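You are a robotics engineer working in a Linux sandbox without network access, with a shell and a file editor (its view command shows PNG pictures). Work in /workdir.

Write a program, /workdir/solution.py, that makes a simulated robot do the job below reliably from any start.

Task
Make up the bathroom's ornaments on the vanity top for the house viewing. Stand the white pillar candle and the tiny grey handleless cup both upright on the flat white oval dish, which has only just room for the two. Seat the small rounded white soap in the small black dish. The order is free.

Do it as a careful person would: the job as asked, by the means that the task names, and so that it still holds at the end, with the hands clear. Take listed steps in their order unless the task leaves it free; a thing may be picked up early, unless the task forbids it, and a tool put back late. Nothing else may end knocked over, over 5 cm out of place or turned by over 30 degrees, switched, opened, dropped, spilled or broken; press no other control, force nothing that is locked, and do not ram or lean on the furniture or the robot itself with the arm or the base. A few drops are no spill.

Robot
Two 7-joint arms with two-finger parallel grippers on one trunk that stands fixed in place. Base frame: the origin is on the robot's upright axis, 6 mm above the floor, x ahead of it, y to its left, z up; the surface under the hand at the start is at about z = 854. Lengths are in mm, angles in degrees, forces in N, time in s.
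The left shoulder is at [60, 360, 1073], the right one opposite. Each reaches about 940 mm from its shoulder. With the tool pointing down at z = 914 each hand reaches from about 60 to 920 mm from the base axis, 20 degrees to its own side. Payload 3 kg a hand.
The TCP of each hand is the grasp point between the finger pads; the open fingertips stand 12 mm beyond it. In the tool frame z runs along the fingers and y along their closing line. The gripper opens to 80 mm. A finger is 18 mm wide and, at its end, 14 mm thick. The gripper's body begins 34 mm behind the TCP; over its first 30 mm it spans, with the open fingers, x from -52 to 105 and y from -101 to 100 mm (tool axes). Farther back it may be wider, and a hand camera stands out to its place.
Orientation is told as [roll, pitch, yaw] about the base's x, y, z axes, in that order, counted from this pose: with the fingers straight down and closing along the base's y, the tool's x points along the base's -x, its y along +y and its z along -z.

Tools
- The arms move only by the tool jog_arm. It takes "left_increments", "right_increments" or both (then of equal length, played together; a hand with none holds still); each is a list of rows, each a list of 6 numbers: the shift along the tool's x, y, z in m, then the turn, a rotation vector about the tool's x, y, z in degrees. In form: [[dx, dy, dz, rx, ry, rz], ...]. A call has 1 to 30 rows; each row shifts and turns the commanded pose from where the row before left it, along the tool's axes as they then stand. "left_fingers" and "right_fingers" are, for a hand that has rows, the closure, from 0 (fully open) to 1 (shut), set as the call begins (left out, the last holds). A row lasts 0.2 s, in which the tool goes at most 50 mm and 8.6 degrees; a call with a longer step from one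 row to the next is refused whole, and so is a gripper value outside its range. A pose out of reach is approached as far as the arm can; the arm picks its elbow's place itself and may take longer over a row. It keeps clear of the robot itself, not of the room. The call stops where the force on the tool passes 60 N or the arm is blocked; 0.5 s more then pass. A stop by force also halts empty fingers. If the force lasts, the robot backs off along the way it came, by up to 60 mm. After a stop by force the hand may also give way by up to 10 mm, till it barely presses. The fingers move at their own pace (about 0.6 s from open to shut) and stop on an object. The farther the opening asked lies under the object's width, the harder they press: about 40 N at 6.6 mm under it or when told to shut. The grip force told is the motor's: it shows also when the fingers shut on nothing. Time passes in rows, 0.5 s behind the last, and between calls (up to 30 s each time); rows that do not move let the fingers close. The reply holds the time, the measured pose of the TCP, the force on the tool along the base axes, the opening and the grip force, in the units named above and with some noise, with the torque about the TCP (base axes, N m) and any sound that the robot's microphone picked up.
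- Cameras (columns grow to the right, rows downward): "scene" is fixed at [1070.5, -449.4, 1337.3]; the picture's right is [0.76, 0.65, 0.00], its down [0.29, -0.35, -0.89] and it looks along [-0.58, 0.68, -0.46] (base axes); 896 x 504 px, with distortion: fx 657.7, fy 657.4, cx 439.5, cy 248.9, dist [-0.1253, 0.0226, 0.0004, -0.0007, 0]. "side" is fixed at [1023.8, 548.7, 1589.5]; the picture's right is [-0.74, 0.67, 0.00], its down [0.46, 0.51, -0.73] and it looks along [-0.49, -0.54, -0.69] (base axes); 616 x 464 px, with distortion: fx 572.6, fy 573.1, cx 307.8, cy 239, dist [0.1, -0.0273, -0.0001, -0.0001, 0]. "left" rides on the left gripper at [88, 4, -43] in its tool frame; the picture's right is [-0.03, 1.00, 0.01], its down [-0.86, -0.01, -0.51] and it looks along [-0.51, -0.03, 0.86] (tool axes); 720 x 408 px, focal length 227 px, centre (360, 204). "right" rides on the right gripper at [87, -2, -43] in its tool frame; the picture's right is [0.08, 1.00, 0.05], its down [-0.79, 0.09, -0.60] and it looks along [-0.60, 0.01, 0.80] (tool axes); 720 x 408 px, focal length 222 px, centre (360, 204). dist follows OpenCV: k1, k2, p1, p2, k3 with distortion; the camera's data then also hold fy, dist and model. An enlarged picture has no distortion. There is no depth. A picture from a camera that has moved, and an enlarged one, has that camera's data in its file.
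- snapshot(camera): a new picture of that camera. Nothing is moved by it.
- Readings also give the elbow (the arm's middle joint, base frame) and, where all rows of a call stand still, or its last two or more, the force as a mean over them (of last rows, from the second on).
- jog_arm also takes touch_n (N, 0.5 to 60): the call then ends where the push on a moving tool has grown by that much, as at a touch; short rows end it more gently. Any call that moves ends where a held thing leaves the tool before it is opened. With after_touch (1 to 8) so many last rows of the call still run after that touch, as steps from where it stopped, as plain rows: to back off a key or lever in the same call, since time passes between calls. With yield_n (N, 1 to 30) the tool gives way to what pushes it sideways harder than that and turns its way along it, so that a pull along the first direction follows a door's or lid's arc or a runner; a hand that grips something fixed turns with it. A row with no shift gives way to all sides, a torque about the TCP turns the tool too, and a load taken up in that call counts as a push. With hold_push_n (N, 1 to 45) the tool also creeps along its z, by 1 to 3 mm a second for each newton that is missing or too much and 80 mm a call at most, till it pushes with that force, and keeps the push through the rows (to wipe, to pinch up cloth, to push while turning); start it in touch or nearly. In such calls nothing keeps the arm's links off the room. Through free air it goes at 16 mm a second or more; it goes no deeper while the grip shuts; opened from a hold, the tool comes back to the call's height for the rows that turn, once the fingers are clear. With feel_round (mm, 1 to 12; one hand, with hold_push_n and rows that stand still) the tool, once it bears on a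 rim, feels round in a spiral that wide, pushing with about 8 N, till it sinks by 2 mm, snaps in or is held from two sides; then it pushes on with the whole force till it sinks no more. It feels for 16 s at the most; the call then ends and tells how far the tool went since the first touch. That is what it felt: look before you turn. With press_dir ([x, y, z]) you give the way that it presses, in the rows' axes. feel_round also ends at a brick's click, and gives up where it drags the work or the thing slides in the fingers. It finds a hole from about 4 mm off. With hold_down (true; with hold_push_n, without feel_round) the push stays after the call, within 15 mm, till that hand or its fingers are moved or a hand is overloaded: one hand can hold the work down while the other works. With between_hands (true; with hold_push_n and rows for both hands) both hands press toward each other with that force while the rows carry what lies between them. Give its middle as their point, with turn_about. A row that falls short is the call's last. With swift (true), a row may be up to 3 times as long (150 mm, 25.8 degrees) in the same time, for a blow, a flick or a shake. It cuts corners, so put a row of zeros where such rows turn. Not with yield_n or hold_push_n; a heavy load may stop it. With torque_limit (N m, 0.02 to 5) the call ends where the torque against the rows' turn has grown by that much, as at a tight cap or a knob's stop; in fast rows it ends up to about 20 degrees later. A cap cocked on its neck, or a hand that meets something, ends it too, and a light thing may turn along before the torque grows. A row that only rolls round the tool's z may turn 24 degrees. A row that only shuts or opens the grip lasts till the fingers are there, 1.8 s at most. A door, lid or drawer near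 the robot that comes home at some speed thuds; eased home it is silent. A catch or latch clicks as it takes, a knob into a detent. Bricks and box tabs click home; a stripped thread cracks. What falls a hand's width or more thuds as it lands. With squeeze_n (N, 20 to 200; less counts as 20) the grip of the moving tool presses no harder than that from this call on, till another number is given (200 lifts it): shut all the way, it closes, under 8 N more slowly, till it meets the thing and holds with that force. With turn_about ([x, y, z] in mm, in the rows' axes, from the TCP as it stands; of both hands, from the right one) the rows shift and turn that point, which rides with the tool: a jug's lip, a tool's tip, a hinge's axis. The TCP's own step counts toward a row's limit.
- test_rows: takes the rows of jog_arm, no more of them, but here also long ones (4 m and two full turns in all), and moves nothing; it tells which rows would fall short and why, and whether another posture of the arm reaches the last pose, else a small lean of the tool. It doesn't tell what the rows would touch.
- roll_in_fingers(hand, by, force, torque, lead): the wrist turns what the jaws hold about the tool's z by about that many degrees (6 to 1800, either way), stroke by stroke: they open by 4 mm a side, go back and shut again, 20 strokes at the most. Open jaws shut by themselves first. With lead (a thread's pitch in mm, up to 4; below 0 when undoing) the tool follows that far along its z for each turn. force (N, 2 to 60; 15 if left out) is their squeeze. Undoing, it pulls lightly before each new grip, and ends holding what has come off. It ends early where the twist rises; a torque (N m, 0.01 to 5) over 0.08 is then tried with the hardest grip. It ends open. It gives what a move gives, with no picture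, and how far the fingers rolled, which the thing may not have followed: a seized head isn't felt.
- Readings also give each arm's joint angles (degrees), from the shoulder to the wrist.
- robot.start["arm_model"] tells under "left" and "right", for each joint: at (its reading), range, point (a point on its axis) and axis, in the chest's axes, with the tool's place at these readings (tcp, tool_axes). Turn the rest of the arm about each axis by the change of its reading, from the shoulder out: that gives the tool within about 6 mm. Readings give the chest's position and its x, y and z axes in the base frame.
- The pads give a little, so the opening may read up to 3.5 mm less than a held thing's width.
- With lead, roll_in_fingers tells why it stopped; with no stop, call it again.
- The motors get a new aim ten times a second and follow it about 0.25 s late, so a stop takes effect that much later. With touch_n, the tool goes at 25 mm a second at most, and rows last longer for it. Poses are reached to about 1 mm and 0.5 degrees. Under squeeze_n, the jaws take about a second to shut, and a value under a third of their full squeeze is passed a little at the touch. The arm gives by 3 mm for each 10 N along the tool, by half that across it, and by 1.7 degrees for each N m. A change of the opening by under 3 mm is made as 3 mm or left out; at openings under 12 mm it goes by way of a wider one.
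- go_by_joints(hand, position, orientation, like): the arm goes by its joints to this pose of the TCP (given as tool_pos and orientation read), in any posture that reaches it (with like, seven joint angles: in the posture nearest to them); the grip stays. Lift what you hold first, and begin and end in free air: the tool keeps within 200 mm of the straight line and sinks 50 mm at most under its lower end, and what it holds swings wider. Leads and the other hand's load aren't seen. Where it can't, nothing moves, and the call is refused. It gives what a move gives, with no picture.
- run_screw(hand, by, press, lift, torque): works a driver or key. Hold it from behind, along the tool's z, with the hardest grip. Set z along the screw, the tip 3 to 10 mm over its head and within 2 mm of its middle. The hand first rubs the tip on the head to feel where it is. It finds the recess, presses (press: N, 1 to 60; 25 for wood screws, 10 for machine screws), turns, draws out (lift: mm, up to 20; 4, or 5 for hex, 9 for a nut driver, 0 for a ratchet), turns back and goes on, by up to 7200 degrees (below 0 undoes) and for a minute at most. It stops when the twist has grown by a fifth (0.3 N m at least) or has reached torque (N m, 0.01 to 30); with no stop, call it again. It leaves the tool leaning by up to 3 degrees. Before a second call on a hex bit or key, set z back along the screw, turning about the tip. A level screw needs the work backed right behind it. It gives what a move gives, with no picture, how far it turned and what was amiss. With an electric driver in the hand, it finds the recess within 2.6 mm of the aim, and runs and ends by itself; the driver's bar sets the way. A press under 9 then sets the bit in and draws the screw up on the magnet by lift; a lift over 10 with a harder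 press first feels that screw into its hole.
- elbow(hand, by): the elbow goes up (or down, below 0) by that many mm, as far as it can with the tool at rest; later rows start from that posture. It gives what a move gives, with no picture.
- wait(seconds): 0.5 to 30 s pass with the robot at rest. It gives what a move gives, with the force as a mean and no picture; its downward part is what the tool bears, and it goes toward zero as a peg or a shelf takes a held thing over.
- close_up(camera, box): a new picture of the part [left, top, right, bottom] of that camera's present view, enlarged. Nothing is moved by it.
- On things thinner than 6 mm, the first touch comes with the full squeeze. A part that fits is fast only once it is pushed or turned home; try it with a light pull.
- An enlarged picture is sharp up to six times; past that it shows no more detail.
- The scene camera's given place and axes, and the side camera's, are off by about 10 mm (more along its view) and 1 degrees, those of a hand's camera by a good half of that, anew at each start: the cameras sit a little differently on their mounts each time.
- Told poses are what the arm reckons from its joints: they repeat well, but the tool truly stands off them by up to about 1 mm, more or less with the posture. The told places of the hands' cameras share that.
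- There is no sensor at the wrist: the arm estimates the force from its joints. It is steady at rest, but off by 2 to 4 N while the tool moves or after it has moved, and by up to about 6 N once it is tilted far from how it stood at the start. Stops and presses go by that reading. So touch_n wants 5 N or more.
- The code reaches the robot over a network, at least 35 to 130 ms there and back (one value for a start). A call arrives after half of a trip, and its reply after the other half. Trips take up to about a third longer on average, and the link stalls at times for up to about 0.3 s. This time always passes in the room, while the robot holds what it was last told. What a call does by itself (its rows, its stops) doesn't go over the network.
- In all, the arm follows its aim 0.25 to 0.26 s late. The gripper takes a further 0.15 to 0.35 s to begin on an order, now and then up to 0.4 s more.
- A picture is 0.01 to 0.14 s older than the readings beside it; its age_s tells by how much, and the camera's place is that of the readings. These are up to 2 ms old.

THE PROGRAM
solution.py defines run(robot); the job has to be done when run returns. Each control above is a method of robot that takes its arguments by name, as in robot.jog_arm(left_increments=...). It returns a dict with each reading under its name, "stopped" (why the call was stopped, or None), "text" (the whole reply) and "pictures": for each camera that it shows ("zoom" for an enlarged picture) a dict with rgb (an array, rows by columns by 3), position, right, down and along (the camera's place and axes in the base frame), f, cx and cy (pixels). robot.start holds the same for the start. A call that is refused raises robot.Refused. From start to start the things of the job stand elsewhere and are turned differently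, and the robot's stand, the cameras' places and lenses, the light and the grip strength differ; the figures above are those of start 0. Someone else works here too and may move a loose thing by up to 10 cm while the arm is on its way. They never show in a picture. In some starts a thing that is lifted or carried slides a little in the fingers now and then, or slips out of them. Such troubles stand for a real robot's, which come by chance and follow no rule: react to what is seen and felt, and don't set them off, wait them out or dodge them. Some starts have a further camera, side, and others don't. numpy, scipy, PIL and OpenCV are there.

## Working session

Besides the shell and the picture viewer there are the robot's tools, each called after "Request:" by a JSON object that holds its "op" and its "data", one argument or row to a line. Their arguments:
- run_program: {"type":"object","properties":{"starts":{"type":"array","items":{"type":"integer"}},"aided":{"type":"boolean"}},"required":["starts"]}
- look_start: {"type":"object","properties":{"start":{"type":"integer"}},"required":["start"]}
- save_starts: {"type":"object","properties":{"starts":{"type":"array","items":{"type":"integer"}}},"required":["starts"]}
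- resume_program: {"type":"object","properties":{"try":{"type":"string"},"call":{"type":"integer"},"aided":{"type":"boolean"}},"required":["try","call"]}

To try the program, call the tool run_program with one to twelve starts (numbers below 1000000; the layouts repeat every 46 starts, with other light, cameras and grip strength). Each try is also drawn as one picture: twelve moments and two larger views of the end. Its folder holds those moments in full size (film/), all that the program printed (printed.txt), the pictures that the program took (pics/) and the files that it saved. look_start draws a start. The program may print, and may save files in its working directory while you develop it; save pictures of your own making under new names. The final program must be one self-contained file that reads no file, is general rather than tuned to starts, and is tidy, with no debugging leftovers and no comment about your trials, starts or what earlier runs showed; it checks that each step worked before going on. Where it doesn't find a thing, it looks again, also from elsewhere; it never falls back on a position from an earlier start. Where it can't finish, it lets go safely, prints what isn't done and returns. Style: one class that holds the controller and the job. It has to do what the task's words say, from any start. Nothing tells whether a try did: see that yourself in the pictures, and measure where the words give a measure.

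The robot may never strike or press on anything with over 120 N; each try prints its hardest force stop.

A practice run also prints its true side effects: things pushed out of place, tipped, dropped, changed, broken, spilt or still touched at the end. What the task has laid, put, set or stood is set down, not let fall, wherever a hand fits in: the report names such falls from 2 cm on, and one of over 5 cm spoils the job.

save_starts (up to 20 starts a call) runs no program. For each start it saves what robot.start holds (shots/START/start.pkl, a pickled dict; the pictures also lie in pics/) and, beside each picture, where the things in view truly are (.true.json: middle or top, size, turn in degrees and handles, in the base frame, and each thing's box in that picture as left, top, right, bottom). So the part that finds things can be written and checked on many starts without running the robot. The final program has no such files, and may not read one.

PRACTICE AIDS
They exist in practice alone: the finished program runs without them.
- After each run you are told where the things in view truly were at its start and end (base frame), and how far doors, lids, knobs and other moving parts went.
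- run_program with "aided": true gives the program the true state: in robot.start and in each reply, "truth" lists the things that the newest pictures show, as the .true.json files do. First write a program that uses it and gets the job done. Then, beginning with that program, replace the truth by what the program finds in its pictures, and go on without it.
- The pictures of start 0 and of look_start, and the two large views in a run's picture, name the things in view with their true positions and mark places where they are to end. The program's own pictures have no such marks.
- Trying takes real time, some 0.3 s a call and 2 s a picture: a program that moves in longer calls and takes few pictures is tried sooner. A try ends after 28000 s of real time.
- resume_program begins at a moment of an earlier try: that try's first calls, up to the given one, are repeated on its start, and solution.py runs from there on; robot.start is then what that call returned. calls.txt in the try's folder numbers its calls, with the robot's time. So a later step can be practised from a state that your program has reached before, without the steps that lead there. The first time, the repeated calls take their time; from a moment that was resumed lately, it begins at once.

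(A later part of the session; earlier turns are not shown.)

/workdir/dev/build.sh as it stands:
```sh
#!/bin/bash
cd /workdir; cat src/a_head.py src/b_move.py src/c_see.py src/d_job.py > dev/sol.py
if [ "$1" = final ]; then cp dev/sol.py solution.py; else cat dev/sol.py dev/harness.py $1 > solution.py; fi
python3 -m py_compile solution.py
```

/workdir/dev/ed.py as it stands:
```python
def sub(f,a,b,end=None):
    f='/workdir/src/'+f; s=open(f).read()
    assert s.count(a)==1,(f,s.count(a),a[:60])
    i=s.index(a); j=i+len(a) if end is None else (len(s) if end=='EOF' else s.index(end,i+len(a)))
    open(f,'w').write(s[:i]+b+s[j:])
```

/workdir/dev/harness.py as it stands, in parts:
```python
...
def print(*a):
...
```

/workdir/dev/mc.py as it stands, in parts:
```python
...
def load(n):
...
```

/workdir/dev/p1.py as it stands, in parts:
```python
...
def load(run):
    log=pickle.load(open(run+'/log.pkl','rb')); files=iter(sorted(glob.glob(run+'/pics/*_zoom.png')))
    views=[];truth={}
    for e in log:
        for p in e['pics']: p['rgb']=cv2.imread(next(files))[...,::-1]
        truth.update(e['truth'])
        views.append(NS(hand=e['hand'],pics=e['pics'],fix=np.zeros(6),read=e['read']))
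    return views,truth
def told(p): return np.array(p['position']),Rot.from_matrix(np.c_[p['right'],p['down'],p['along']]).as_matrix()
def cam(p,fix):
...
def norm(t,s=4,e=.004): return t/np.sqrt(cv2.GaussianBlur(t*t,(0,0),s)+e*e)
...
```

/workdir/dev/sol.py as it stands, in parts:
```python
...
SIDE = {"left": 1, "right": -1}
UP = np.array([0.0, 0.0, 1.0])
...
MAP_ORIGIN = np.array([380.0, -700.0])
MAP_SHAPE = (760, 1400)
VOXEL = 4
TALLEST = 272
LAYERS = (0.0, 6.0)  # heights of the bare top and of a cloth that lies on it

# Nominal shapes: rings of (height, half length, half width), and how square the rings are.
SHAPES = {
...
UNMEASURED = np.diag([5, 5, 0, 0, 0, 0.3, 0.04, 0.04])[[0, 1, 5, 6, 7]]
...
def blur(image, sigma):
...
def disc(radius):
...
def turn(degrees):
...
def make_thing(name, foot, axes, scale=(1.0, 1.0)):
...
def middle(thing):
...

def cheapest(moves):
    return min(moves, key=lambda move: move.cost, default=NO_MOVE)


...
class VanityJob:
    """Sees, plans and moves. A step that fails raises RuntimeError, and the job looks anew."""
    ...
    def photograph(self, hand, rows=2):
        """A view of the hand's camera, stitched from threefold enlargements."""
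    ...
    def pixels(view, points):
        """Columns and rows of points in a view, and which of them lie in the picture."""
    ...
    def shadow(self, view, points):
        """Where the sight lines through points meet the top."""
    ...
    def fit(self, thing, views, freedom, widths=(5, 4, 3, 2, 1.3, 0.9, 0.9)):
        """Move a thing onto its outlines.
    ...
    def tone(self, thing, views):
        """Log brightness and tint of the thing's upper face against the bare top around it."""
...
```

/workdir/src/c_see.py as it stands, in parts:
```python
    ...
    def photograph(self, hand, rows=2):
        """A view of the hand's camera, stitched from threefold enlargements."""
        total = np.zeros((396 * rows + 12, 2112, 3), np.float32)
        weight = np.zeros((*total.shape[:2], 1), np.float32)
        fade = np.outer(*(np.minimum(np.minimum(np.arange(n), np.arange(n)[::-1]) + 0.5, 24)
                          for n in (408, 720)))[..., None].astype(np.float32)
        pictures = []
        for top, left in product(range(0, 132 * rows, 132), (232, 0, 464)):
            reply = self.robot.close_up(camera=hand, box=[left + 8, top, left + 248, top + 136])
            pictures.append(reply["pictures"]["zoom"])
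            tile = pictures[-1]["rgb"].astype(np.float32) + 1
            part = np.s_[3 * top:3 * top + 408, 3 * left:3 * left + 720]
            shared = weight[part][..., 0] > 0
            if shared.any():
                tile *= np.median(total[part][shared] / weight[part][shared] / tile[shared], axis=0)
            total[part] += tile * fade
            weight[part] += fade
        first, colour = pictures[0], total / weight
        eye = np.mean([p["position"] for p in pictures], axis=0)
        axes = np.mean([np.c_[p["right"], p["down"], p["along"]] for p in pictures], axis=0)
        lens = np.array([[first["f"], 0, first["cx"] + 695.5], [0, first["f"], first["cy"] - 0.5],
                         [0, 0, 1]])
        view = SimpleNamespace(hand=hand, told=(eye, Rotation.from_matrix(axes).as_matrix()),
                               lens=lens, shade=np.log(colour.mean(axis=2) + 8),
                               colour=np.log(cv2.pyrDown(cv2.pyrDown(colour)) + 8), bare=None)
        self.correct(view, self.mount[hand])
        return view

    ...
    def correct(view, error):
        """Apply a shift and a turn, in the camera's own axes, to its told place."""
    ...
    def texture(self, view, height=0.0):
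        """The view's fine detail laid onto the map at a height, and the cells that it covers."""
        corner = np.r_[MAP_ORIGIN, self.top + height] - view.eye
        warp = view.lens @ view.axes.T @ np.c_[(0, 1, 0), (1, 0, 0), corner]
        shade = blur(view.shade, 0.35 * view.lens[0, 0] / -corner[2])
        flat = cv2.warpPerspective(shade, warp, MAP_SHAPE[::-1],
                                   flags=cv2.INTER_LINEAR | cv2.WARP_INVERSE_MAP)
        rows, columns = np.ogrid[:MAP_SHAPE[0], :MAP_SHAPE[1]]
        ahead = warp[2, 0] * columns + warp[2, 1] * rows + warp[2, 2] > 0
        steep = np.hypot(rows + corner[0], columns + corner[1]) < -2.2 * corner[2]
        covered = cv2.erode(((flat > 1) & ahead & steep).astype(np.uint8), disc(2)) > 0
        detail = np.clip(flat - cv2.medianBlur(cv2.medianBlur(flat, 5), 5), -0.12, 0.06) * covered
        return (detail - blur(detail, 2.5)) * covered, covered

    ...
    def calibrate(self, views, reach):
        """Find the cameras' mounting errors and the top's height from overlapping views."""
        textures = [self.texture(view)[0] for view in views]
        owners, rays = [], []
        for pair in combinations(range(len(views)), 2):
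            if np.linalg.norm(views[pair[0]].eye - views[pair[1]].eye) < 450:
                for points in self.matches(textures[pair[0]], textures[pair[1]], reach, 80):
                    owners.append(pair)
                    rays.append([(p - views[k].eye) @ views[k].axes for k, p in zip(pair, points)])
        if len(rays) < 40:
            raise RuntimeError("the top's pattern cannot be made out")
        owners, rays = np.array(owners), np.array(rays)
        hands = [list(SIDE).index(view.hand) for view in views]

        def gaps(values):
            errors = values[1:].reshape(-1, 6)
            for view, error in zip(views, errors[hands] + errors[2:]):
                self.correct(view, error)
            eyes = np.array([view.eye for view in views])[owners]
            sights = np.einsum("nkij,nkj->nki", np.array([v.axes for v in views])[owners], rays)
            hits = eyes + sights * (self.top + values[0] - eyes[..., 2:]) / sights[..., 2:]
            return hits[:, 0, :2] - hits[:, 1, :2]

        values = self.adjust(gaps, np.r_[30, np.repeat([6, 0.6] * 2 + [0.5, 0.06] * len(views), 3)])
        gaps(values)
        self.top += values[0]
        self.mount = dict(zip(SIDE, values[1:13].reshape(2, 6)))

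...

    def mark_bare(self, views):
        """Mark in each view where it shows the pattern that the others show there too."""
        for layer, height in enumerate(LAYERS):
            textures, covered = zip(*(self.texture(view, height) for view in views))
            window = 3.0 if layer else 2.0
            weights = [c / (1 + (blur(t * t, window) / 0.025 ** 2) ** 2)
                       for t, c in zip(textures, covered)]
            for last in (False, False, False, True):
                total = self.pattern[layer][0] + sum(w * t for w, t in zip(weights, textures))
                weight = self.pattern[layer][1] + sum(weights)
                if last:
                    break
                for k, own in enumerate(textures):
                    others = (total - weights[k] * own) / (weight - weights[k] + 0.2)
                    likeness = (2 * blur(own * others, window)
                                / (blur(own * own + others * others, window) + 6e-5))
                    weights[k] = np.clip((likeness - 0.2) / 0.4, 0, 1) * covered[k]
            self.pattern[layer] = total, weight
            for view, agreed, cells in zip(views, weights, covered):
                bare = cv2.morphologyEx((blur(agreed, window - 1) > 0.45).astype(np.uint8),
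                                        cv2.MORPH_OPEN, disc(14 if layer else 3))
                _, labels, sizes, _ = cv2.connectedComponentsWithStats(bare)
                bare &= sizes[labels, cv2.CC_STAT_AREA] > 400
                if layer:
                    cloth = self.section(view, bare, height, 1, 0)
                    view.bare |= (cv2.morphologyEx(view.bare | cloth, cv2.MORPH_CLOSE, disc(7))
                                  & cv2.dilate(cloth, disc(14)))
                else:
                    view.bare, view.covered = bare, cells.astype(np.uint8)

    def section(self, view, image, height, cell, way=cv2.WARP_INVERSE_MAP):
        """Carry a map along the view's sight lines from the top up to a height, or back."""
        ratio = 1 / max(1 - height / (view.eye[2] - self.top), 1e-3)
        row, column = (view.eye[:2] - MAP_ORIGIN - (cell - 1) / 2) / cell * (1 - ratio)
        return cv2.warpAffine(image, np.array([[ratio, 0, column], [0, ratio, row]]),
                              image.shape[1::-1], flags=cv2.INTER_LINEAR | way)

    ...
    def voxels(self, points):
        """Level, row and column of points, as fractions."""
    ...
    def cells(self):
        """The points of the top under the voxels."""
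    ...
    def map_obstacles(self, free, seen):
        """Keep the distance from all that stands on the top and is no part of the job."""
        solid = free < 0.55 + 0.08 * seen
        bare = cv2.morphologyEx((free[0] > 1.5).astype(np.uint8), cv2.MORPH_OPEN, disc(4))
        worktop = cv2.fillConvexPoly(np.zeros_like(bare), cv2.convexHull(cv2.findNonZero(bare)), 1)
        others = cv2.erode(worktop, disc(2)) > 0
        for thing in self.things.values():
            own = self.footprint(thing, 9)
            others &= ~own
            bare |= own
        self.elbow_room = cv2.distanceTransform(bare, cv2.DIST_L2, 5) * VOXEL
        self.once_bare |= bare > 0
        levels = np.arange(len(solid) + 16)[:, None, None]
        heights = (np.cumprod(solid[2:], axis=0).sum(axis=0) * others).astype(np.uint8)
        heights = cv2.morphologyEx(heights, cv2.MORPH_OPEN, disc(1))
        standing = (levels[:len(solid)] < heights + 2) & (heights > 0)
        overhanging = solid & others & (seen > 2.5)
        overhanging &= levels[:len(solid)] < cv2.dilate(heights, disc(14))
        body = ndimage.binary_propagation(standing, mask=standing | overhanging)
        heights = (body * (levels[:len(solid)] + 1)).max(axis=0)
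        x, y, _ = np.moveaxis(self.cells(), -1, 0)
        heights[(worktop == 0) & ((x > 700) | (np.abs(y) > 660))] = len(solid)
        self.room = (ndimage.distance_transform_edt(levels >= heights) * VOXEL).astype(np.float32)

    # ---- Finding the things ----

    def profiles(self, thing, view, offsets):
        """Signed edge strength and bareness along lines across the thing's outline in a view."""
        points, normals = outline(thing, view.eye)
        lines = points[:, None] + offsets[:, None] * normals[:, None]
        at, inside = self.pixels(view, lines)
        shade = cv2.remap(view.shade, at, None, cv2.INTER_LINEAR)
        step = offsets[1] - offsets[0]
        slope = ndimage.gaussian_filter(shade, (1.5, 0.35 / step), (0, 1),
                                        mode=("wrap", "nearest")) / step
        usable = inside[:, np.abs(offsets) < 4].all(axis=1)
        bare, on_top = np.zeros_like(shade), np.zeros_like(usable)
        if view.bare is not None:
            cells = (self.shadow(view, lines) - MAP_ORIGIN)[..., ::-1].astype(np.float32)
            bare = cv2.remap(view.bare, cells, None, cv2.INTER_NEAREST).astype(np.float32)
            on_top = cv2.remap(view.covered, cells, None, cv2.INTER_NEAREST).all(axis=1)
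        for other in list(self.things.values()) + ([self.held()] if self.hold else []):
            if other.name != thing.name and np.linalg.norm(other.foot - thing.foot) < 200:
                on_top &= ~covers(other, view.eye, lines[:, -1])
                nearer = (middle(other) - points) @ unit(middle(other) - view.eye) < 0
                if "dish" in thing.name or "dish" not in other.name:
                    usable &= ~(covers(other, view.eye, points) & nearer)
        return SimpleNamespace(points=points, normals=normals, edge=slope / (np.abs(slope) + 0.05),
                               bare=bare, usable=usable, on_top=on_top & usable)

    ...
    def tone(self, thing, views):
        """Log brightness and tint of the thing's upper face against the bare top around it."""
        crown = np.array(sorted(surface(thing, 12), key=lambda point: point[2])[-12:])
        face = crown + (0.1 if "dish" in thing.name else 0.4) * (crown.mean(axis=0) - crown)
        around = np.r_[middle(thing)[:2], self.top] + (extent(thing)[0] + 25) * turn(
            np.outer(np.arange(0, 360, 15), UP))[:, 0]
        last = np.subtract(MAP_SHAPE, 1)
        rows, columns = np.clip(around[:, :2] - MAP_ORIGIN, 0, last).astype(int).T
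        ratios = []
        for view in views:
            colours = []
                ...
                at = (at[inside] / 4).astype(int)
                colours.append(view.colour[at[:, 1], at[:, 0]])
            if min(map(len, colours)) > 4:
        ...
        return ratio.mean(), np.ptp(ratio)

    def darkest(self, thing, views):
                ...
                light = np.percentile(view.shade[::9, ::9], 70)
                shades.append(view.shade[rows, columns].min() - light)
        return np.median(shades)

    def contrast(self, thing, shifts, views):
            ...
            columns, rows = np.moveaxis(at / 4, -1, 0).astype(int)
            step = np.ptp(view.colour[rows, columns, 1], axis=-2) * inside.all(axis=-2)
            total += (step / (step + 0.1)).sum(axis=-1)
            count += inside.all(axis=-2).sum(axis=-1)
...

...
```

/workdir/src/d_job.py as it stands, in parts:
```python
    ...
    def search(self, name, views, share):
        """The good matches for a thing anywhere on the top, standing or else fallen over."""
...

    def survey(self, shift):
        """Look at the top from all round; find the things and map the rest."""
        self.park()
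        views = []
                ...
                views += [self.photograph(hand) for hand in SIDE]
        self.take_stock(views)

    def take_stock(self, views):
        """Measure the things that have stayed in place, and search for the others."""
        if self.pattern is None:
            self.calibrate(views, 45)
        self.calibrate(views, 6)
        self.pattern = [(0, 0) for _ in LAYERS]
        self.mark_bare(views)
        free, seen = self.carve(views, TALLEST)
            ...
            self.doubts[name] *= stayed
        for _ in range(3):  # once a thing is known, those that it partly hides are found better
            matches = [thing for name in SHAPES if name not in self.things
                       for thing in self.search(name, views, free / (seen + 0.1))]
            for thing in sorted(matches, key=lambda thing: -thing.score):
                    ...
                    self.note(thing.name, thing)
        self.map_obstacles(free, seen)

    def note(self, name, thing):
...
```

```bash
cd /workdir && cp dev/sol.py dev/sol_v020.py && cat > dev/e_.py <<'EOF'
from ed import sub
sub('a_head.py','''LAYERS = (0.0, 6.0)  # heights of the bare top and of a cloth that lies on it
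''','''LAYERS = (0.0, 6.0)  # heights of the bare top and of a cloth that lies on it
SHADE_STEP = np.float32(2 ** -13)  # views keep their log brightness as 16-bit multiples of this
''')
sub('c_see.py','''        view = SimpleNamespace(hand=hand, told=(eye, Rotation.from_matrix(axes).as_matrix()),
''','''        view = SimpleNamespace(
            hand=hand, told=(eye, Rotation.from_matrix(axes).as_matrix()), lens=lens, bare=None,
            shade=(np.log(total.mean(axis=2) + 8) / SHADE_STEP).astype(np.uint16),
            colour=np.log(cv2.pyrDown(cv2.pyrDown(total)) + 8).astype(np.float16))
''',end='        self.correct(view, self.mount[hand])\n')
sub('c_see.py','''        first, colour = pictures[0], total / weight
''','''        total /= weight
        first = pictures[0]
''')
sub('c_see.py','''        shade = blur(view.shade, 0.35''','''        shade = blur(view.shade * SHADE_STEP, 0.35''')
sub('c_see.py','''        shade = cv2.remap(view.shade, at, None, cv2.INTER_LINEAR)
''','''        shade = cv2.remap(view.shade, at, None, cv2.INTER_LINEAR) * SHADE_STEP
''')
sub('c_see.py','''shades.append(view.shade[rows, columns].min() - light)''','''shades.append((view.shade[rows, columns].min() - light) * SHADE_STEP)''')
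sub('c_see.py','''colours.append(view.colour[at[:, 1], at[:, 0]])''','''colours.append(view.colour[at[:, 1], at[:, 0]].astype(float))''')
sub('c_see.py','''            step = np.ptp(view.colour[rows, columns, 1], axis=-2) * inside.all(axis=-2)
''','''            green = view.colour[rows, columns, 1].astype(np.float32)
            step = np.ptp(green, axis=-2) * inside.all(axis=-2)
''')
sub('c_see.py','''        textures = [self.texture(view)[0] for view in views]
''','''        textures = np.fromiter((self.texture(view)[0] for view in views), (np.float32, MAP_SHAPE),
                               len(views))
''')
sub('c_see.py','''    def mark_bare(self, views):
''','''    def agreement(self, views, layer, window):
        """Add views to a layer's pattern; yield for each where it agrees with all the others."""
        textures, weights = np.zeros((2, len(views), *MAP_SHAPE), np.float16)
        for k, view in enumerate(views):
            own, covered = self.texture(view, LAYERS[layer])
            textures[k] = own
            weights[k] = covered / (1 + (blur(own * own, window) / 0.025 ** 2) ** 2)
            if not layer:
                view.covered = covered.astype(np.uint8)

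        def sums():
            total, weight = self.pattern[layer]
            for own, share in zip(map(np.float32, textures), map(np.float32, weights)):
                total, weight = total + share * own, weight + share
            return total, weight

        for _ in range(3):
            total, weight = sums()
            for k, own in enumerate(map(np.float32, textures)):
                others = (total - weights[k] * own) / (weight - weights[k] + 0.2)
                likeness = (2 * blur(own * others, window)
                            / (blur(own * own + others * others, window) + 6e-5))
                weights[k] = np.clip((likeness - 0.2) / 0.4, 0, 1) * (own != 0)
        self.pattern[layer] = sums()
        for share in map(np.float32, weights):
            yield (blur(share, window - 1) > 0.45).astype(np.uint8)

    def mark_bare(self, views):
        """Mark in each view where it shows the pattern that the others show there too."""
        for layer, height in enumerate(LAYERS):
            for agreed, view in zip(self.agreement(views, layer, 3.0 if layer else 2.0), views):
                bare = cv2.morphologyEx(agreed, cv2.MORPH_OPEN, disc(14 if layer else 3))
                _, labels, sizes, _ = cv2.connectedComponentsWithStats(bare)
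                bare &= sizes[labels, cv2.CC_STAT_AREA] > 400
                if layer:
                    cloth = self.section(view, bare, height, 1, 0)
                    view.bare |= (cv2.morphologyEx(view.bare | cloth, cv2.MORPH_CLOSE, disc(7))
                                  & cv2.dilate(cloth, disc(14)))
                else:
                    view.bare = bare

''',end='    def section(')
sub('c_see.py','''        levels = np.arange(len(solid) + 16)[:, None, None]
''','''        levels = np.arange(len(solid), dtype=np.uint8)[:, None, None]
''')
sub('c_see.py','''        standing = (levels[:len(solid)] <''','''        standing = (levels < heights + 2) & (heights > 0)
        overhanging = solid & others & (seen > 2.5) & (levels < cv2.dilate(heights, disc(14)))
        body = ndimage.binary_propagation(standing, mask=standing | overhanging)
        heights = (body * (levels + 1)).max(axis=0)
        x, y, _ = np.moveaxis(self.cells(), -1, 0)
        heights[(worktop == 0) & ((x > 700) | (np.abs(y) > 660))] = len(solid)
        self.room = distances_over(heights, len(solid) + 16)

''',end='    # ---- Finding the things')
sub('a_head.py','''def cheapest(moves):
''','''def distances_over(heights, levels):
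    """For each voxel of so many levels, its distance from a map of heights given in voxels."""
    squares = np.full((levels, *heights.shape), np.inf, np.float32)
    for level in range(heights.max()):
        across = cv2.distanceTransform((heights <= level).astype(np.uint8), cv2.DIST_L2,
                                       cv2.DIST_MASK_PRECISE) * VOXEL
        for above, plane in enumerate(squares[level:]):
            np.minimum(plane, across ** 2 + (above * VOXEL) ** 2, out=plane)
    return np.sqrt(squares, out=squares)


def cheapest(moves):
''')
sub('d_job.py','''        self.pattern = [(0, 0) for _ in LAYERS]
''','''        self.pattern, self.room = [(0, 0) for _ in LAYERS], None
''')
sub('d_job.py','''        for _ in range(3):  # once''','''        share = free[:len(free) // 2] / (seen[:len(free) // 2] + 0.1)
        for _ in range(3):  # once''')
sub('d_job.py','''self.search(name, views, free / (seen + 0.1))''','''self.search(name, views, share)''')
EOF
cd dev && python3 e_.py && cd .. && dev/build.sh final && awk 'length>100 {print FILENAME": "FNR": "$0}' solution.py; python3 dev/mem.py 016_start27
```

```text
Traceback (most recent call last):
  File "/workdir/dev/e_.py", line 85, in <module>
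    sub('a_head.py','''def cheapest(moves):
    ~~~^^^^^^^^^^^^^^^^^^^^^^^^^^^^^^^^^^^^
  File "/workdir/dev/ed.py", line 3, in sub
    assert s.count(a)==1,(f,s.count(a),a[:60])
           ^^^^^^^^^^^^^
AssertionError: ('/workdir/src/a_head.py', 0, 'def cheapest(moves):\n')
python3.13: can't open file '/workdir/dev/dev/mem.py': [Errno 2] No such file or directory
```

```bash
cd /workdir && python3 - <<'EOF'
s=open('dev/e_.py').read()
i=s.index("sub('a_head.py','''def cheapest")
open('dev/e_.py','w').write('from ed import sub\n'+s[i:].replace("sub('a_head.py'","sub('b_move.py'"))
EOF
(cd dev && python3 e_.py) && dev/build.sh final && awk 'length>100 {print FILENAME": "FNR": "$0}' solution.py; python3 dev/mem.py 016_start27
```

```text
imports [78, 78, 37]
log [89, 90, 47]
stock [325, 405, 271] top 859.47 room 41.37391662597656
   black dish [759.46 100.61 864.81] [0.99 0.97] 1.881
   oval dish [591.4   37.33 864.88] [1.   0.98] 1.743
   cup [ 556.48 -258.43  884.38] [0.99 0.96] 1.715
   soap [706.49 -38.33 877.64] [0.99 0.98] 1.69
   candle [ 552.38 -134.56  894.32] [1.02 0.97] 1.483
plan soap left 0.79 [706.49 -38.33 882.72  25.39   0.  ]
plan cup right 0.42 [ 556.48 -258.43  892.36  -46.91    0.  ]
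Looking again: the right hand fell short: None.
diverged elbow vs jog_arm
peaks {'photograph': 325, 'take_stock': 405, 'calibrate': 295, 'mark_bare': 358, 'carve': 320, 'search': 320, 'map_obstacles': 405, 'plan_next': 325, 'travel': 325, 'look': 325}
cpu {'photograph': 2.9, 'calibrate': 3.9, 'mark_bare': 6.2, 'carve': 0.8, 'search': 21.9, 'map_obstacles': 0.3, 'take_stock': 31.9, 'plan_next': 2.8, 'travel': 0.6, 'look': 2.2}
[268, 289, 214]
```

```bash
cd /workdir && cat > dev/e_.py <<'EOF'
from ed import sub
sub('d_job.py','''    def survey(self, shift):
        """Look at the top from all round; find the things and map the rest."""
''','''    def look_round(self, shift):
        """Views of the top from all round."""
''')
sub('d_job.py','''        self.take_stock(views)
''','''        return views
''')
sub('d_job.py','''        """Measure the things that have stayed in place, and search for the others."""
''','''        """Measure the things that have stayed, search for the others; give the carved voxels."""
''')
sub('d_job.py','''        self.map_obstacles(free, seen)
''','''        return free, seen

    def survey(self, shift):
        """Find the things and map the rest."""
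        self.map_obstacles(*self.take_stock(self.look_round(shift)))
''')
sub('c_see.py','''        rows, columns = np.ogrid[:MAP_SHAPE[0], :MAP_SHAPE[1]]
        ahead = warp[2, 0] * columns + warp[2, 1] * rows + warp[2, 2] > 0
        steep = np.hypot(rows + corner[0], columns + corner[1]) < -2.2 * corner[2]
''','''        rows, columns = np.ogrid[:MAP_SHAPE[0], :MAP_SHAPE[1]]
        ahead = warp[2, 0] * columns + warp[2, 2] > -warp[2, 1] * rows
        steep = (rows + corner[0]) ** 2 < (2.2 * corner[2]) ** 2 - (columns + corner[1]) ** 2
''')
EOF
(cd dev && python3 e_.py) && dev/build.sh final && awk 'length>100 {print FILENAME": "FNR": "$0}' solution.py; sed -i "s/if n=='take_stock':/if n=='map_obstacles':/" dev/mem.py; (python3 dev/mem.py 016_start28 > /tmp/m_new.txt &  python3 dev/mem.py 016_start28 dev/sol_v020.py > /tmp/m_old.txt; wait); cat /tmp/m_new.txt; echo ======; cat /tmp/m_old.txt
```

```text
imports [78, 78, 37]
log [87, 87, 45]
stock [314, 380, 261] top 866.00 room 41.708587646484375
   black dish [793.66   4.21 871.24] [1.   0.95] 1.909
   cup [ 770.46 -193.89  891.83] [0.99 0.99] 1.802
   oval dish [673.47 274.39 871.36] [1.   0.97] 1.76
   soap [548.37 139.15 884.07] [0.98 0.98] 1.682
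   candle [560.47 347.04 900.53] [1.01 0.96] 1.621
plan soap right 8.0 [548.37 139.15 889.12  16.15 -20.  ]
plan candle left 6.67 [560.47 347.04 918.49  47.1    0.  ]
diverged jog_arm vs wait
peaks {'photograph': 308, 'take_stock': 352, 'calibrate': 292, 'mark_bare': 352, 'carve': 313, 'search': 313, 'map_obstacles': 380, 'plan_next': 279, 'travel': 279, 'look': 308}
cpu {'photograph': 3.1, 'calibrate': 4.3, 'mark_bare': 6.0, 'carve': 0.9, 'search': 23.0, 'take_stock': 33.0, 'map_obstacles': 0.2, 'plan_next': 6.4, 'travel': 0.6, 'look': 2.1}
[279, 279, 226]
======
imports [78, 78, 37]
log [87, 87, 45]
stock [482, 738, 429] top 866.00 room 41.71171188354492
   black dish [793.66   4.21 871.24] [1.   0.95] 1.909
   cup [ 770.47 -193.9   891.83] [0.99 0.99] 1.802
   oval dish [673.47 274.39 871.36] [1.   0.97] 1.76
   soap [548.37 139.15 884.07] [0.98 0.98] 1.682
   candle [560.47 347.04 900.53] [1.01 0.96] 1.621
plan soap right 7.93 [548.37 139.15 889.12  16.1  -20.  ]
plan cup right 6.6 [ 770.47 -193.9   909.4    31.82  -28.  ]
plan candle left 0.25 [560.47 347.04 918.48  37.13   0.  ]
stock [529, 784, 475] top 866.27 room 41.760040283203125
   black dish [793.8    4.21 871.24] [1.   0.95] 1.904
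   oval dish [673.5  274.26 871.36] [1.   0.97] 1.793
   soap [795.24   4.58 888.66] [0.98 0.98] 1.82
   cup [645.85 265.44 895.45] [0.99 0.99] 1.789
   candle [694.74 281.   904.54] [1.01 0.96] 1.581
peaks {'photograph': 483, 'take_stock': 784, 'calibrate': 483, 'mark_bare': 625, 'carve': 529, 'search': 482, 'map_obstacles': 784, 'plan_next': 483, 'travel': 483, 'look': 483}
cpu {'photograph': 6.8, 'calibrate': 6.2, 'mark_bare': 9.3, 'carve': 1.7, 'search': 22.6, 'map_obstacles': 1.1, 'take_stock': 40.8, 'plan_next': 6.5, 'travel': 1.5, 'look': 5.5}
[468, 784, 415]
```

```bash
cd /workdir && cat > dev/fs.py <<'EOF'
"""First survey of an unaided run, rebuilt from its saved pictures."""
import sys,glob,json,os,pickle,time,numpy as np
np.set_printoptions(suppress=True,linewidth=200,precision=2)
exec(compile(open('/workdir/dev/sol.py').read(),'sol.py','exec'))
S,_=pickle.load(open('/workdir/runs/016_start28/calls.pkl','rb')); del _
def first(run_):
    it=iter(sorted(glob.glob(f'/workdir/runs/{run_}/pics/*_zoom.png'),key=lambda f:int(os.path.basename(f).split('_')[0]))[:108])
    class R:
        start=S
        def close_up(self,**k):
            f=next(it); return {'pictures':{'zoom':dict(json.load(open(f[:-3]+'json')),rgb=cv2.imread(f)[...,::-1])}}
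    j=VanityJob(R()); return j,[j.photograph(h) for _ in range(9) for h in SIDE]
def d(t): return f"{t.name} {middle(t).round(1)} ax {t.axes[:,2]} sc {t.scale} e{t.edge:.2f} i{t.inside:.2f} s{t.score:.2f}"
def crops(j,views,p,r=70,thing=None):
    out=[]
    for v in views:
        at,ok=j.pixels(v,np.array(p,float)[None])
        if ok[0]:
            k=v.lens[0,0]*r/np.linalg.norm(v.eye-p)/90
            im=cv2.warpAffine(np.exp(v.shade*SHADE_STEP),np.array([[k,0,at[0,0]-90*k],[0,k,at[0,1]-90*k]]),(180,180),flags=cv2.WARP_INVERSE_MAP|1)
            out.append(cv2.cvtColor(np.clip(im*220/np.percentile(im,97),0,255).astype(np.uint8),cv2.COLOR_GRAY2BGR))
            c=(j.shadow(v,np.array(p,float))-MAP_ORIGIN)
            out[-1]=np.vstack([out[-1],cv2.cvtColor(cv2.getRectSubPix(v.bare*150+v.covered*80,(180,180),(float(c[1]),float(c[0]))),cv2.COLOR_GRAY2BGR)])
    return out
EOF
cd dev && python3 - <<'EOF'
from fs import *
j,views=first('020_start36')
free,seen=j.take_stock(views); share=free/(seen+.1)
oc=j.candidates
def cand(*a):
    r=oc(*a)
    for t in r:
        f=j.fit(t,views,UNMEASURED); print(middle(t),'->',d(f),np.round(j.tone(f,views),2))
    return r
j.candidates=cand
j.search('soap',views,share)
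t=make_thing('soap',(813,328,j.top),turn(UP*88)); f=j.fit(t,views,UNMEASURED); print('true',d(f),j.tone(f,views))
c=crops(j,views,middle(t)); c+=[0*c[0]]*(-len(c)%7)
cv2.imwrite('/tmp/s36.png',np.vstack([np.hstack(c[i:i+7]) for i in range(0,len(c),7)]))
EOF
```

```text
[ 997.5  -654.5   875.66] -> soap [ 995.7 -638.3  875.6] ax [0. 0. 1.] sc [1.03 1.  ] e0.44 i0.56 s-2.08 [0.21 0.06]
[1017.5  -638.5   875.66] -> soap [1013.4 -629.6  875.6] ax [0. 0. 1.] sc [1.02 1.  ] e0.54 i0.66 s-2.35 [0.18 0.04]
[813.5  329.5  875.66] -> soap [811.1 326.1 876.1] ax [0. 0. 1.] sc [0.94 1.02] e0.55 i0.00 s1.16 [-0.06  0.02]
[813.5  321.5  875.66] -> soap [811.7 327.4 875.8] ax [0. 0. 1.] sc [1.01 1.01] e0.59 i0.00 s1.28 [-0.06  0.02]
[617.5   85.5  875.66] -> soap [624.3  86.6 870.9] ax [0. 0. 1.] sc [1.13 0.74] e0.75 i0.00 s0.87 [-1.3   0.16]
[617.5   89.5  875.66] -> soap [623.1  87.4 870.7] ax [0. 0. 1.] sc [1.13 0.73] e0.79 i0.00 s0.89 [-1.32  0.16]
[ 953.5  -250.5   875.66] -> soap [ 955.9 -253.7  875.2] ax [0. 0. 1.] sc [1.   0.98] e0.59 i0.00 s0.83 [-1.04  0.05]
[ 957.5  -254.5   875.66] -> soap [ 959.8 -258.   876. ] ax [0. 0. 1.] sc [1.15 1.02] e0.59 i0.00 s0.58 [-1.15  0.05]
true soap [811.7 327.9 875.8] ax [0. 0. 1.] sc [1.01 1.  ] e0.59 i0.00 s1.28 (np.float64(-0.060546875), np.float64(0.0166015625))
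```

View /tmp/s36.png

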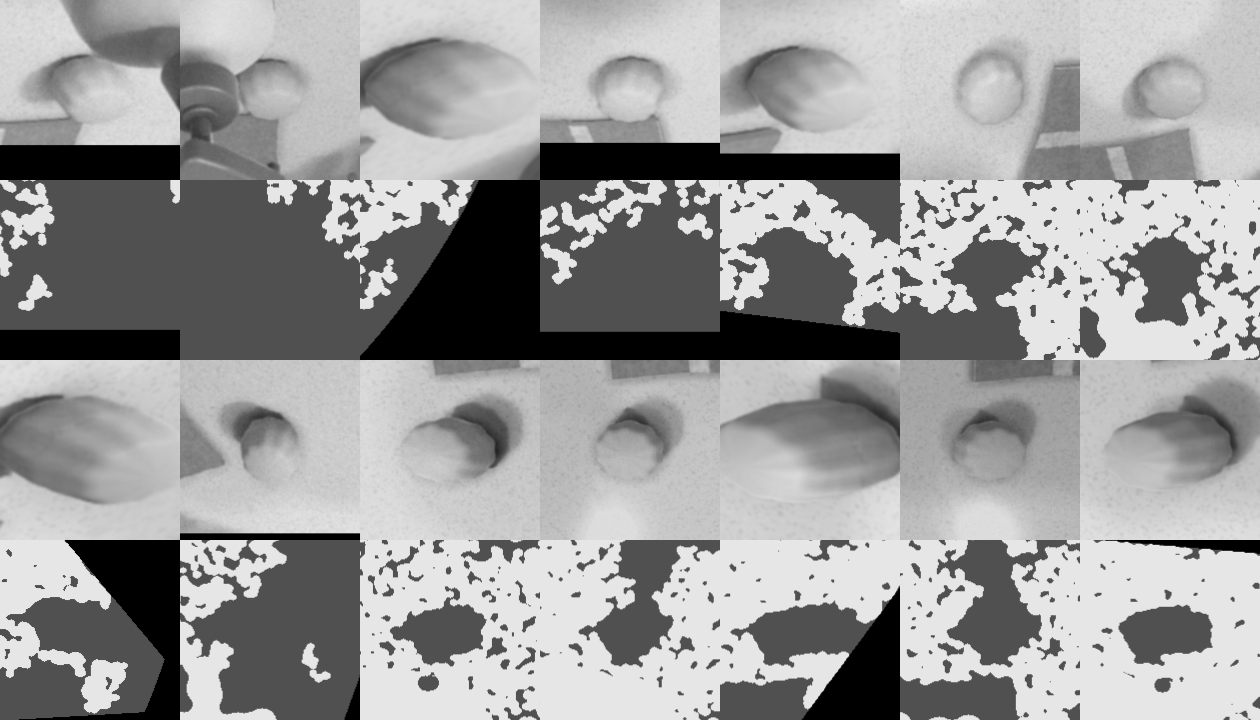

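```bash
cd /workdir/dev && cat > en.py <<'EOF'
from fs import *
cv2.setNumThreads(1)
for r in sys.argv[1:]:
    try:
        j,views=first(r); j.calibrate(views,45); j.calibrate(views,6)
    except Exception as e: print(r,'skip',repr(e)[:50]); continue
    j.pattern=[(0,0) for _ in LAYERS]; j.mark_bare(views)
    total,weight=j.pattern[0]; pat=total/(weight+.2)
    top=cv2.morphologyEx((weight>1.5).astype(np.uint8),cv2.MORPH_CLOSE,disc(5))>0
    e=blur(pat*pat,2.0)[top]
    o=[]
    for h in SIDE:
        vs=[v for v in views if v.hand==h]
        en=[np.median(blur(j.texture(v)[0]**2,2.0)[top&(v.covered>0)]) for v in vs]
        al=[np.median(blur(j.texture(v)[0]**2,2.0)[(v.covered>0)]) for v in vs]
        o.append('%s en %.1f all %.1f bare %.2f'%(h[0],np.median(en)*1e5,np.median(al)*1e5,np.mean([v.bare[top&(v.covered>0)].mean() for v in vs])))
    print(r,'area',top.sum()//1000,'pat',np.percentile(e,[10,50])*1e5,*o,flush=True)
EOF
R=$(ls ../runs | grep -E "^0(15|16|19|20)"); export OPENBLAS_NUM_THREADS=1; echo $R | xargs -n 13 -P 2 python3 en.py | sort
```

```text
015_start20 area 654 pat [ 7.01 15.97] l en 14.3 all 14.4 bare 0.85 r en 28.8 all 27.8 bare 0.87
015_start21 area 663 pat [ 5.  11.3] l en 11.3 all 12.6 bare 0.83 r en 13.4 all 14.4 bare 0.82
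015_start22 area 634 pat [4.3 9.5] l en 14.8 all 18.3 bare 0.74 r en 7.2 all 7.9 bare 0.78
015_start23 area 596 pat [ 8.11 18.06] l en 29.0 all 33.0 bare 0.79 r en 16.3 all 16.4 bare 0.84
015_start24 area 699 pat [ 6.98 15.92] l en 14.5 all 17.2 bare 0.81 r en 23.5 all 23.9 bare 0.85
015_start25 area 665 pat [ 6.3  13.87] l en 19.7 all 22.7 bare 0.84 r en 12.4 all 12.9 bare 0.87
015_start26 area 550 pat [ 5.69 12.47] l en 19.1 all 18.8 bare 0.89 r en 10.7 all 10.6 bare 0.71
016_start24 area 698 pat [ 6.99 15.95] l en 14.5 all 17.3 bare 0.81 r en 23.5 all 24.0 bare 0.85
016_start27 area 656 pat [ 5.63 13.32] l en 10.9 all 13.4 bare 0.80 r en 17.6 all 18.5 bare 0.82
016_start28 area 708 pat [ 9.42 20.98] l en 26.1 all 27.2 bare 0.84 r en 23.3 all 22.7 bare 0.89
016_start29 area 688 pat [ 6.37 14.78] l en 14.2 all 14.7 bare 0.81 r en 20.1 all 17.9 bare 0.86
016_start30 area 685 pat [ 4.76 11.48] l en 7.2 all 8.5 bare 0.72 r en 18.0 all 17.3 bare 0.87
019_start101 area 696 pat [ 6.97 14.41] l en 17.2 all 21.1 bare 0.68 r en 18.4 all 20.8 bare 0.75
019_start110 area 623 pat [ 5.35 12.03] l en 10.5 all 13.8 bare 0.82 r en 19.2 all 21.1 bare 0.78
019_start93 area 625 pat [ 7.73 16.91] l en 21.8 all 22.5 bare 0.81 r en 18.8 all 19.3 bare 0.84
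020_start31 area 666 pat [ 8.68 18.94] l en 24.6 all 26.1 bare 0.85 r en 22.9 all 25.4 bare 0.82
020_start32 area 680 pat [ 6.55 14.36] l en 18.6 all 21.0 bare 0.85 r en 16.2 all 18.0 bare 0.86
020_start33 area 633 pat [ 5.36 11.91] l en 15.1 all 14.9 bare 0.85 r en 12.6 all 13.0 bare 0.81
020_start34 area 680 pat [ 5.7  12.85] l en 12.0 all 15.2 bare 0.87 r en 16.3 all 17.0 bare 0.88
020_start35 area 622 pat [ 6.97 15.69] l en 15.7 all 17.9 bare 0.77 r en 20.4 all 19.6 bare 0.83
020_start36 area 591 pat [3.16 7.45] l en 9.2 all 10.8 bare 0.55 r en 9.2 all 9.5 bare 0.85
020_start37 area 575 pat [ 4.95 11.39] l en 10.5 all 12.0 bare 0.78 r en 19.6 all 20.6 bare 0.81
020_start38 area 613 pat [ 6.07 12.67] l en 20.9 all 23.3 bare 0.89 r en 14.9 all 18.4 bare 0.70
020_start39 area 649 pat [3.95 8.57] l en 10.8 all 12.0 bare 0.81 r en 9.9 all 10.6 bare 0.73
020_start40 area 657 pat [ 5.91 14.32] l en 11.8 all 13.2 bare 0.79 r en 22.3 all 22.2 bare 0.89
```

```bash
cd /workdir/dev && cat > ex.py <<'EOF'
import fs,sys,numpy as np,cv2
cv2.setNumThreads(1)
base=open('sol.py').read()
V={'base':[], 'floor3':[('6e-5','3e-5')], 'win25':[('3.0 if layer else 2.0','3.0 if layer else 2.6')], 'both':[('6e-5','3e-5'),('3.0 if layer else 2.0','3.0 if layer else 2.6')]}
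r=sys.argv[1]
for v in sys.argv[2:]:
    s=base
    for a,b in V[v]: assert a in s; s=s.replace(a,b)
    exec(compile(s,'sol.py','exec'),vars(fs))
    j,views=fs.first(r); allf=[]; of=j.fit
    def fit(*a):
        t=of(*a); allf.append(t); return t
    j.fit=fit; fs.FIRST_SCORE=1.15
    j.map_obstacles(*j.take_stock(views))
    print(r,v,' | '.join('%s %s %.2f/%.2f'%(n,fs.middle(t)[:2].round(1),t.score,max([f.score for f in allf if f.name==n and all(np.linalg.norm(fs.middle(f)-fs.middle(u))>25 for u in j.things.values())],default=0)) for n,t in sorted(j.things.items())),flush=True)
    h=(j.room==0).sum(axis=0); im=cv2.applyColorMap(np.clip(np.sqrt(h/68)*255,0,255).astype(np.uint8),cv2.COLORMAP_TURBO)
    im=cv2.resize(im,None,fx=2,fy=2,interpolation=0); cv2.putText(im,v,(5,20),0,.7,(255,255,255),2); cv2.imwrite(f'/tmp/h_{v}.png',im)
EOF
export OPENBLAS_NUM_THREADS=1; python3 ex.py 020_start36 base floor3 & python3 ex.py 020_start36 win25 both; wait; python3 -c "
import cv2,numpy as np
i=[cv2.imread(f'/tmp/h_{v}.png') for v in 'base floor3 win25 both'.split()]
cv2.imwrite('/tmp/h.png',np.vstack([np.hstack(i[:2]),np.hstack(i[2:])]))"
```

```text
020_start36 base black dish [629.3  88.8] 1.66/0.92 | candle [620.9 -12.2] 1.45/0.93 | cup [ 726.2 -137.7] 1.65/0.85 | oval dish [768.1  84.3] 1.53/0.63 | soap [811.7 327.4] 1.28/-2.08
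020_start36 win25 black dish [629.3  88.7] 1.70/0.93 | candle [620.9 -12.2] 1.37/0.92 | cup [ 726.2 -137.7] 1.68/0.88 | oval dish [768.1  84.3] 1.55/0.66 | soap [811.6 327.5] 1.31/-2.13
020_start36 floor3 black dish [629.3  88.8] 1.77/0.67 | candle [620.9 -12.2] 1.43/0.94 | cup [ 726.3 -137.7] 1.68/0.93 | oval dish [768.1  84.3] 1.60/0.57 | soap [811.7 327.8] 1.41/-2.12
020_start36 both black dish [629.3  88.7] 1.77/0.91 | candle [620.9 -12.2] 1.32/0.94 | cup [ 726.2 -137.7] 1.70/0.92 | oval dish [768.1  84.3] 1.58/0.59 | soap [811.7 327.9] 1.44/-2.16
```

View /tmp/h.png

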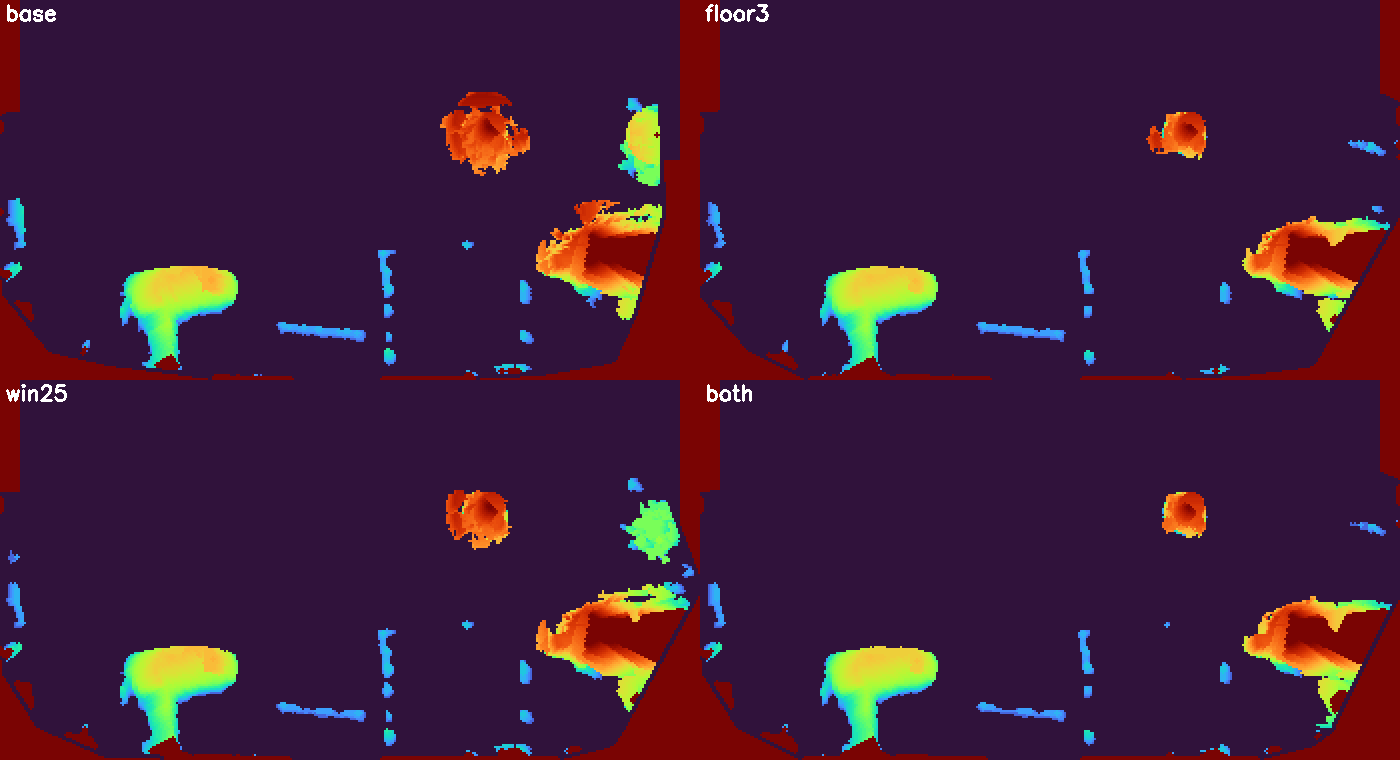

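```bash
cd /workdir/dev && python3 - <<'EOF'
from fs import *
j,views=first('020_start36'); j.calibrate(views,45)
out=[]
for k in (4,10,16,14):
    v=views[k]; corner=np.r_[MAP_ORIGIN,j.top]-v.eye
    warp=v.lens@v.axes.T@np.c_[(0,1,0),(1,0,0),corner]
    im=cv2.warpPerspective(np.exp(v.shade*SHADE_STEP),warp,MAP_SHAPE[::-1],flags=1|cv2.WARP_INVERSE_MAP)
    out.append(np.clip(im[100:560,780:],0,255).astype(np.uint8))
cv2.imwrite('/tmp/s36.png',np.vstack([np.hstack(out[:2]),np.hstack(out[2:])]))
EOF
```

```text
(no output)
```

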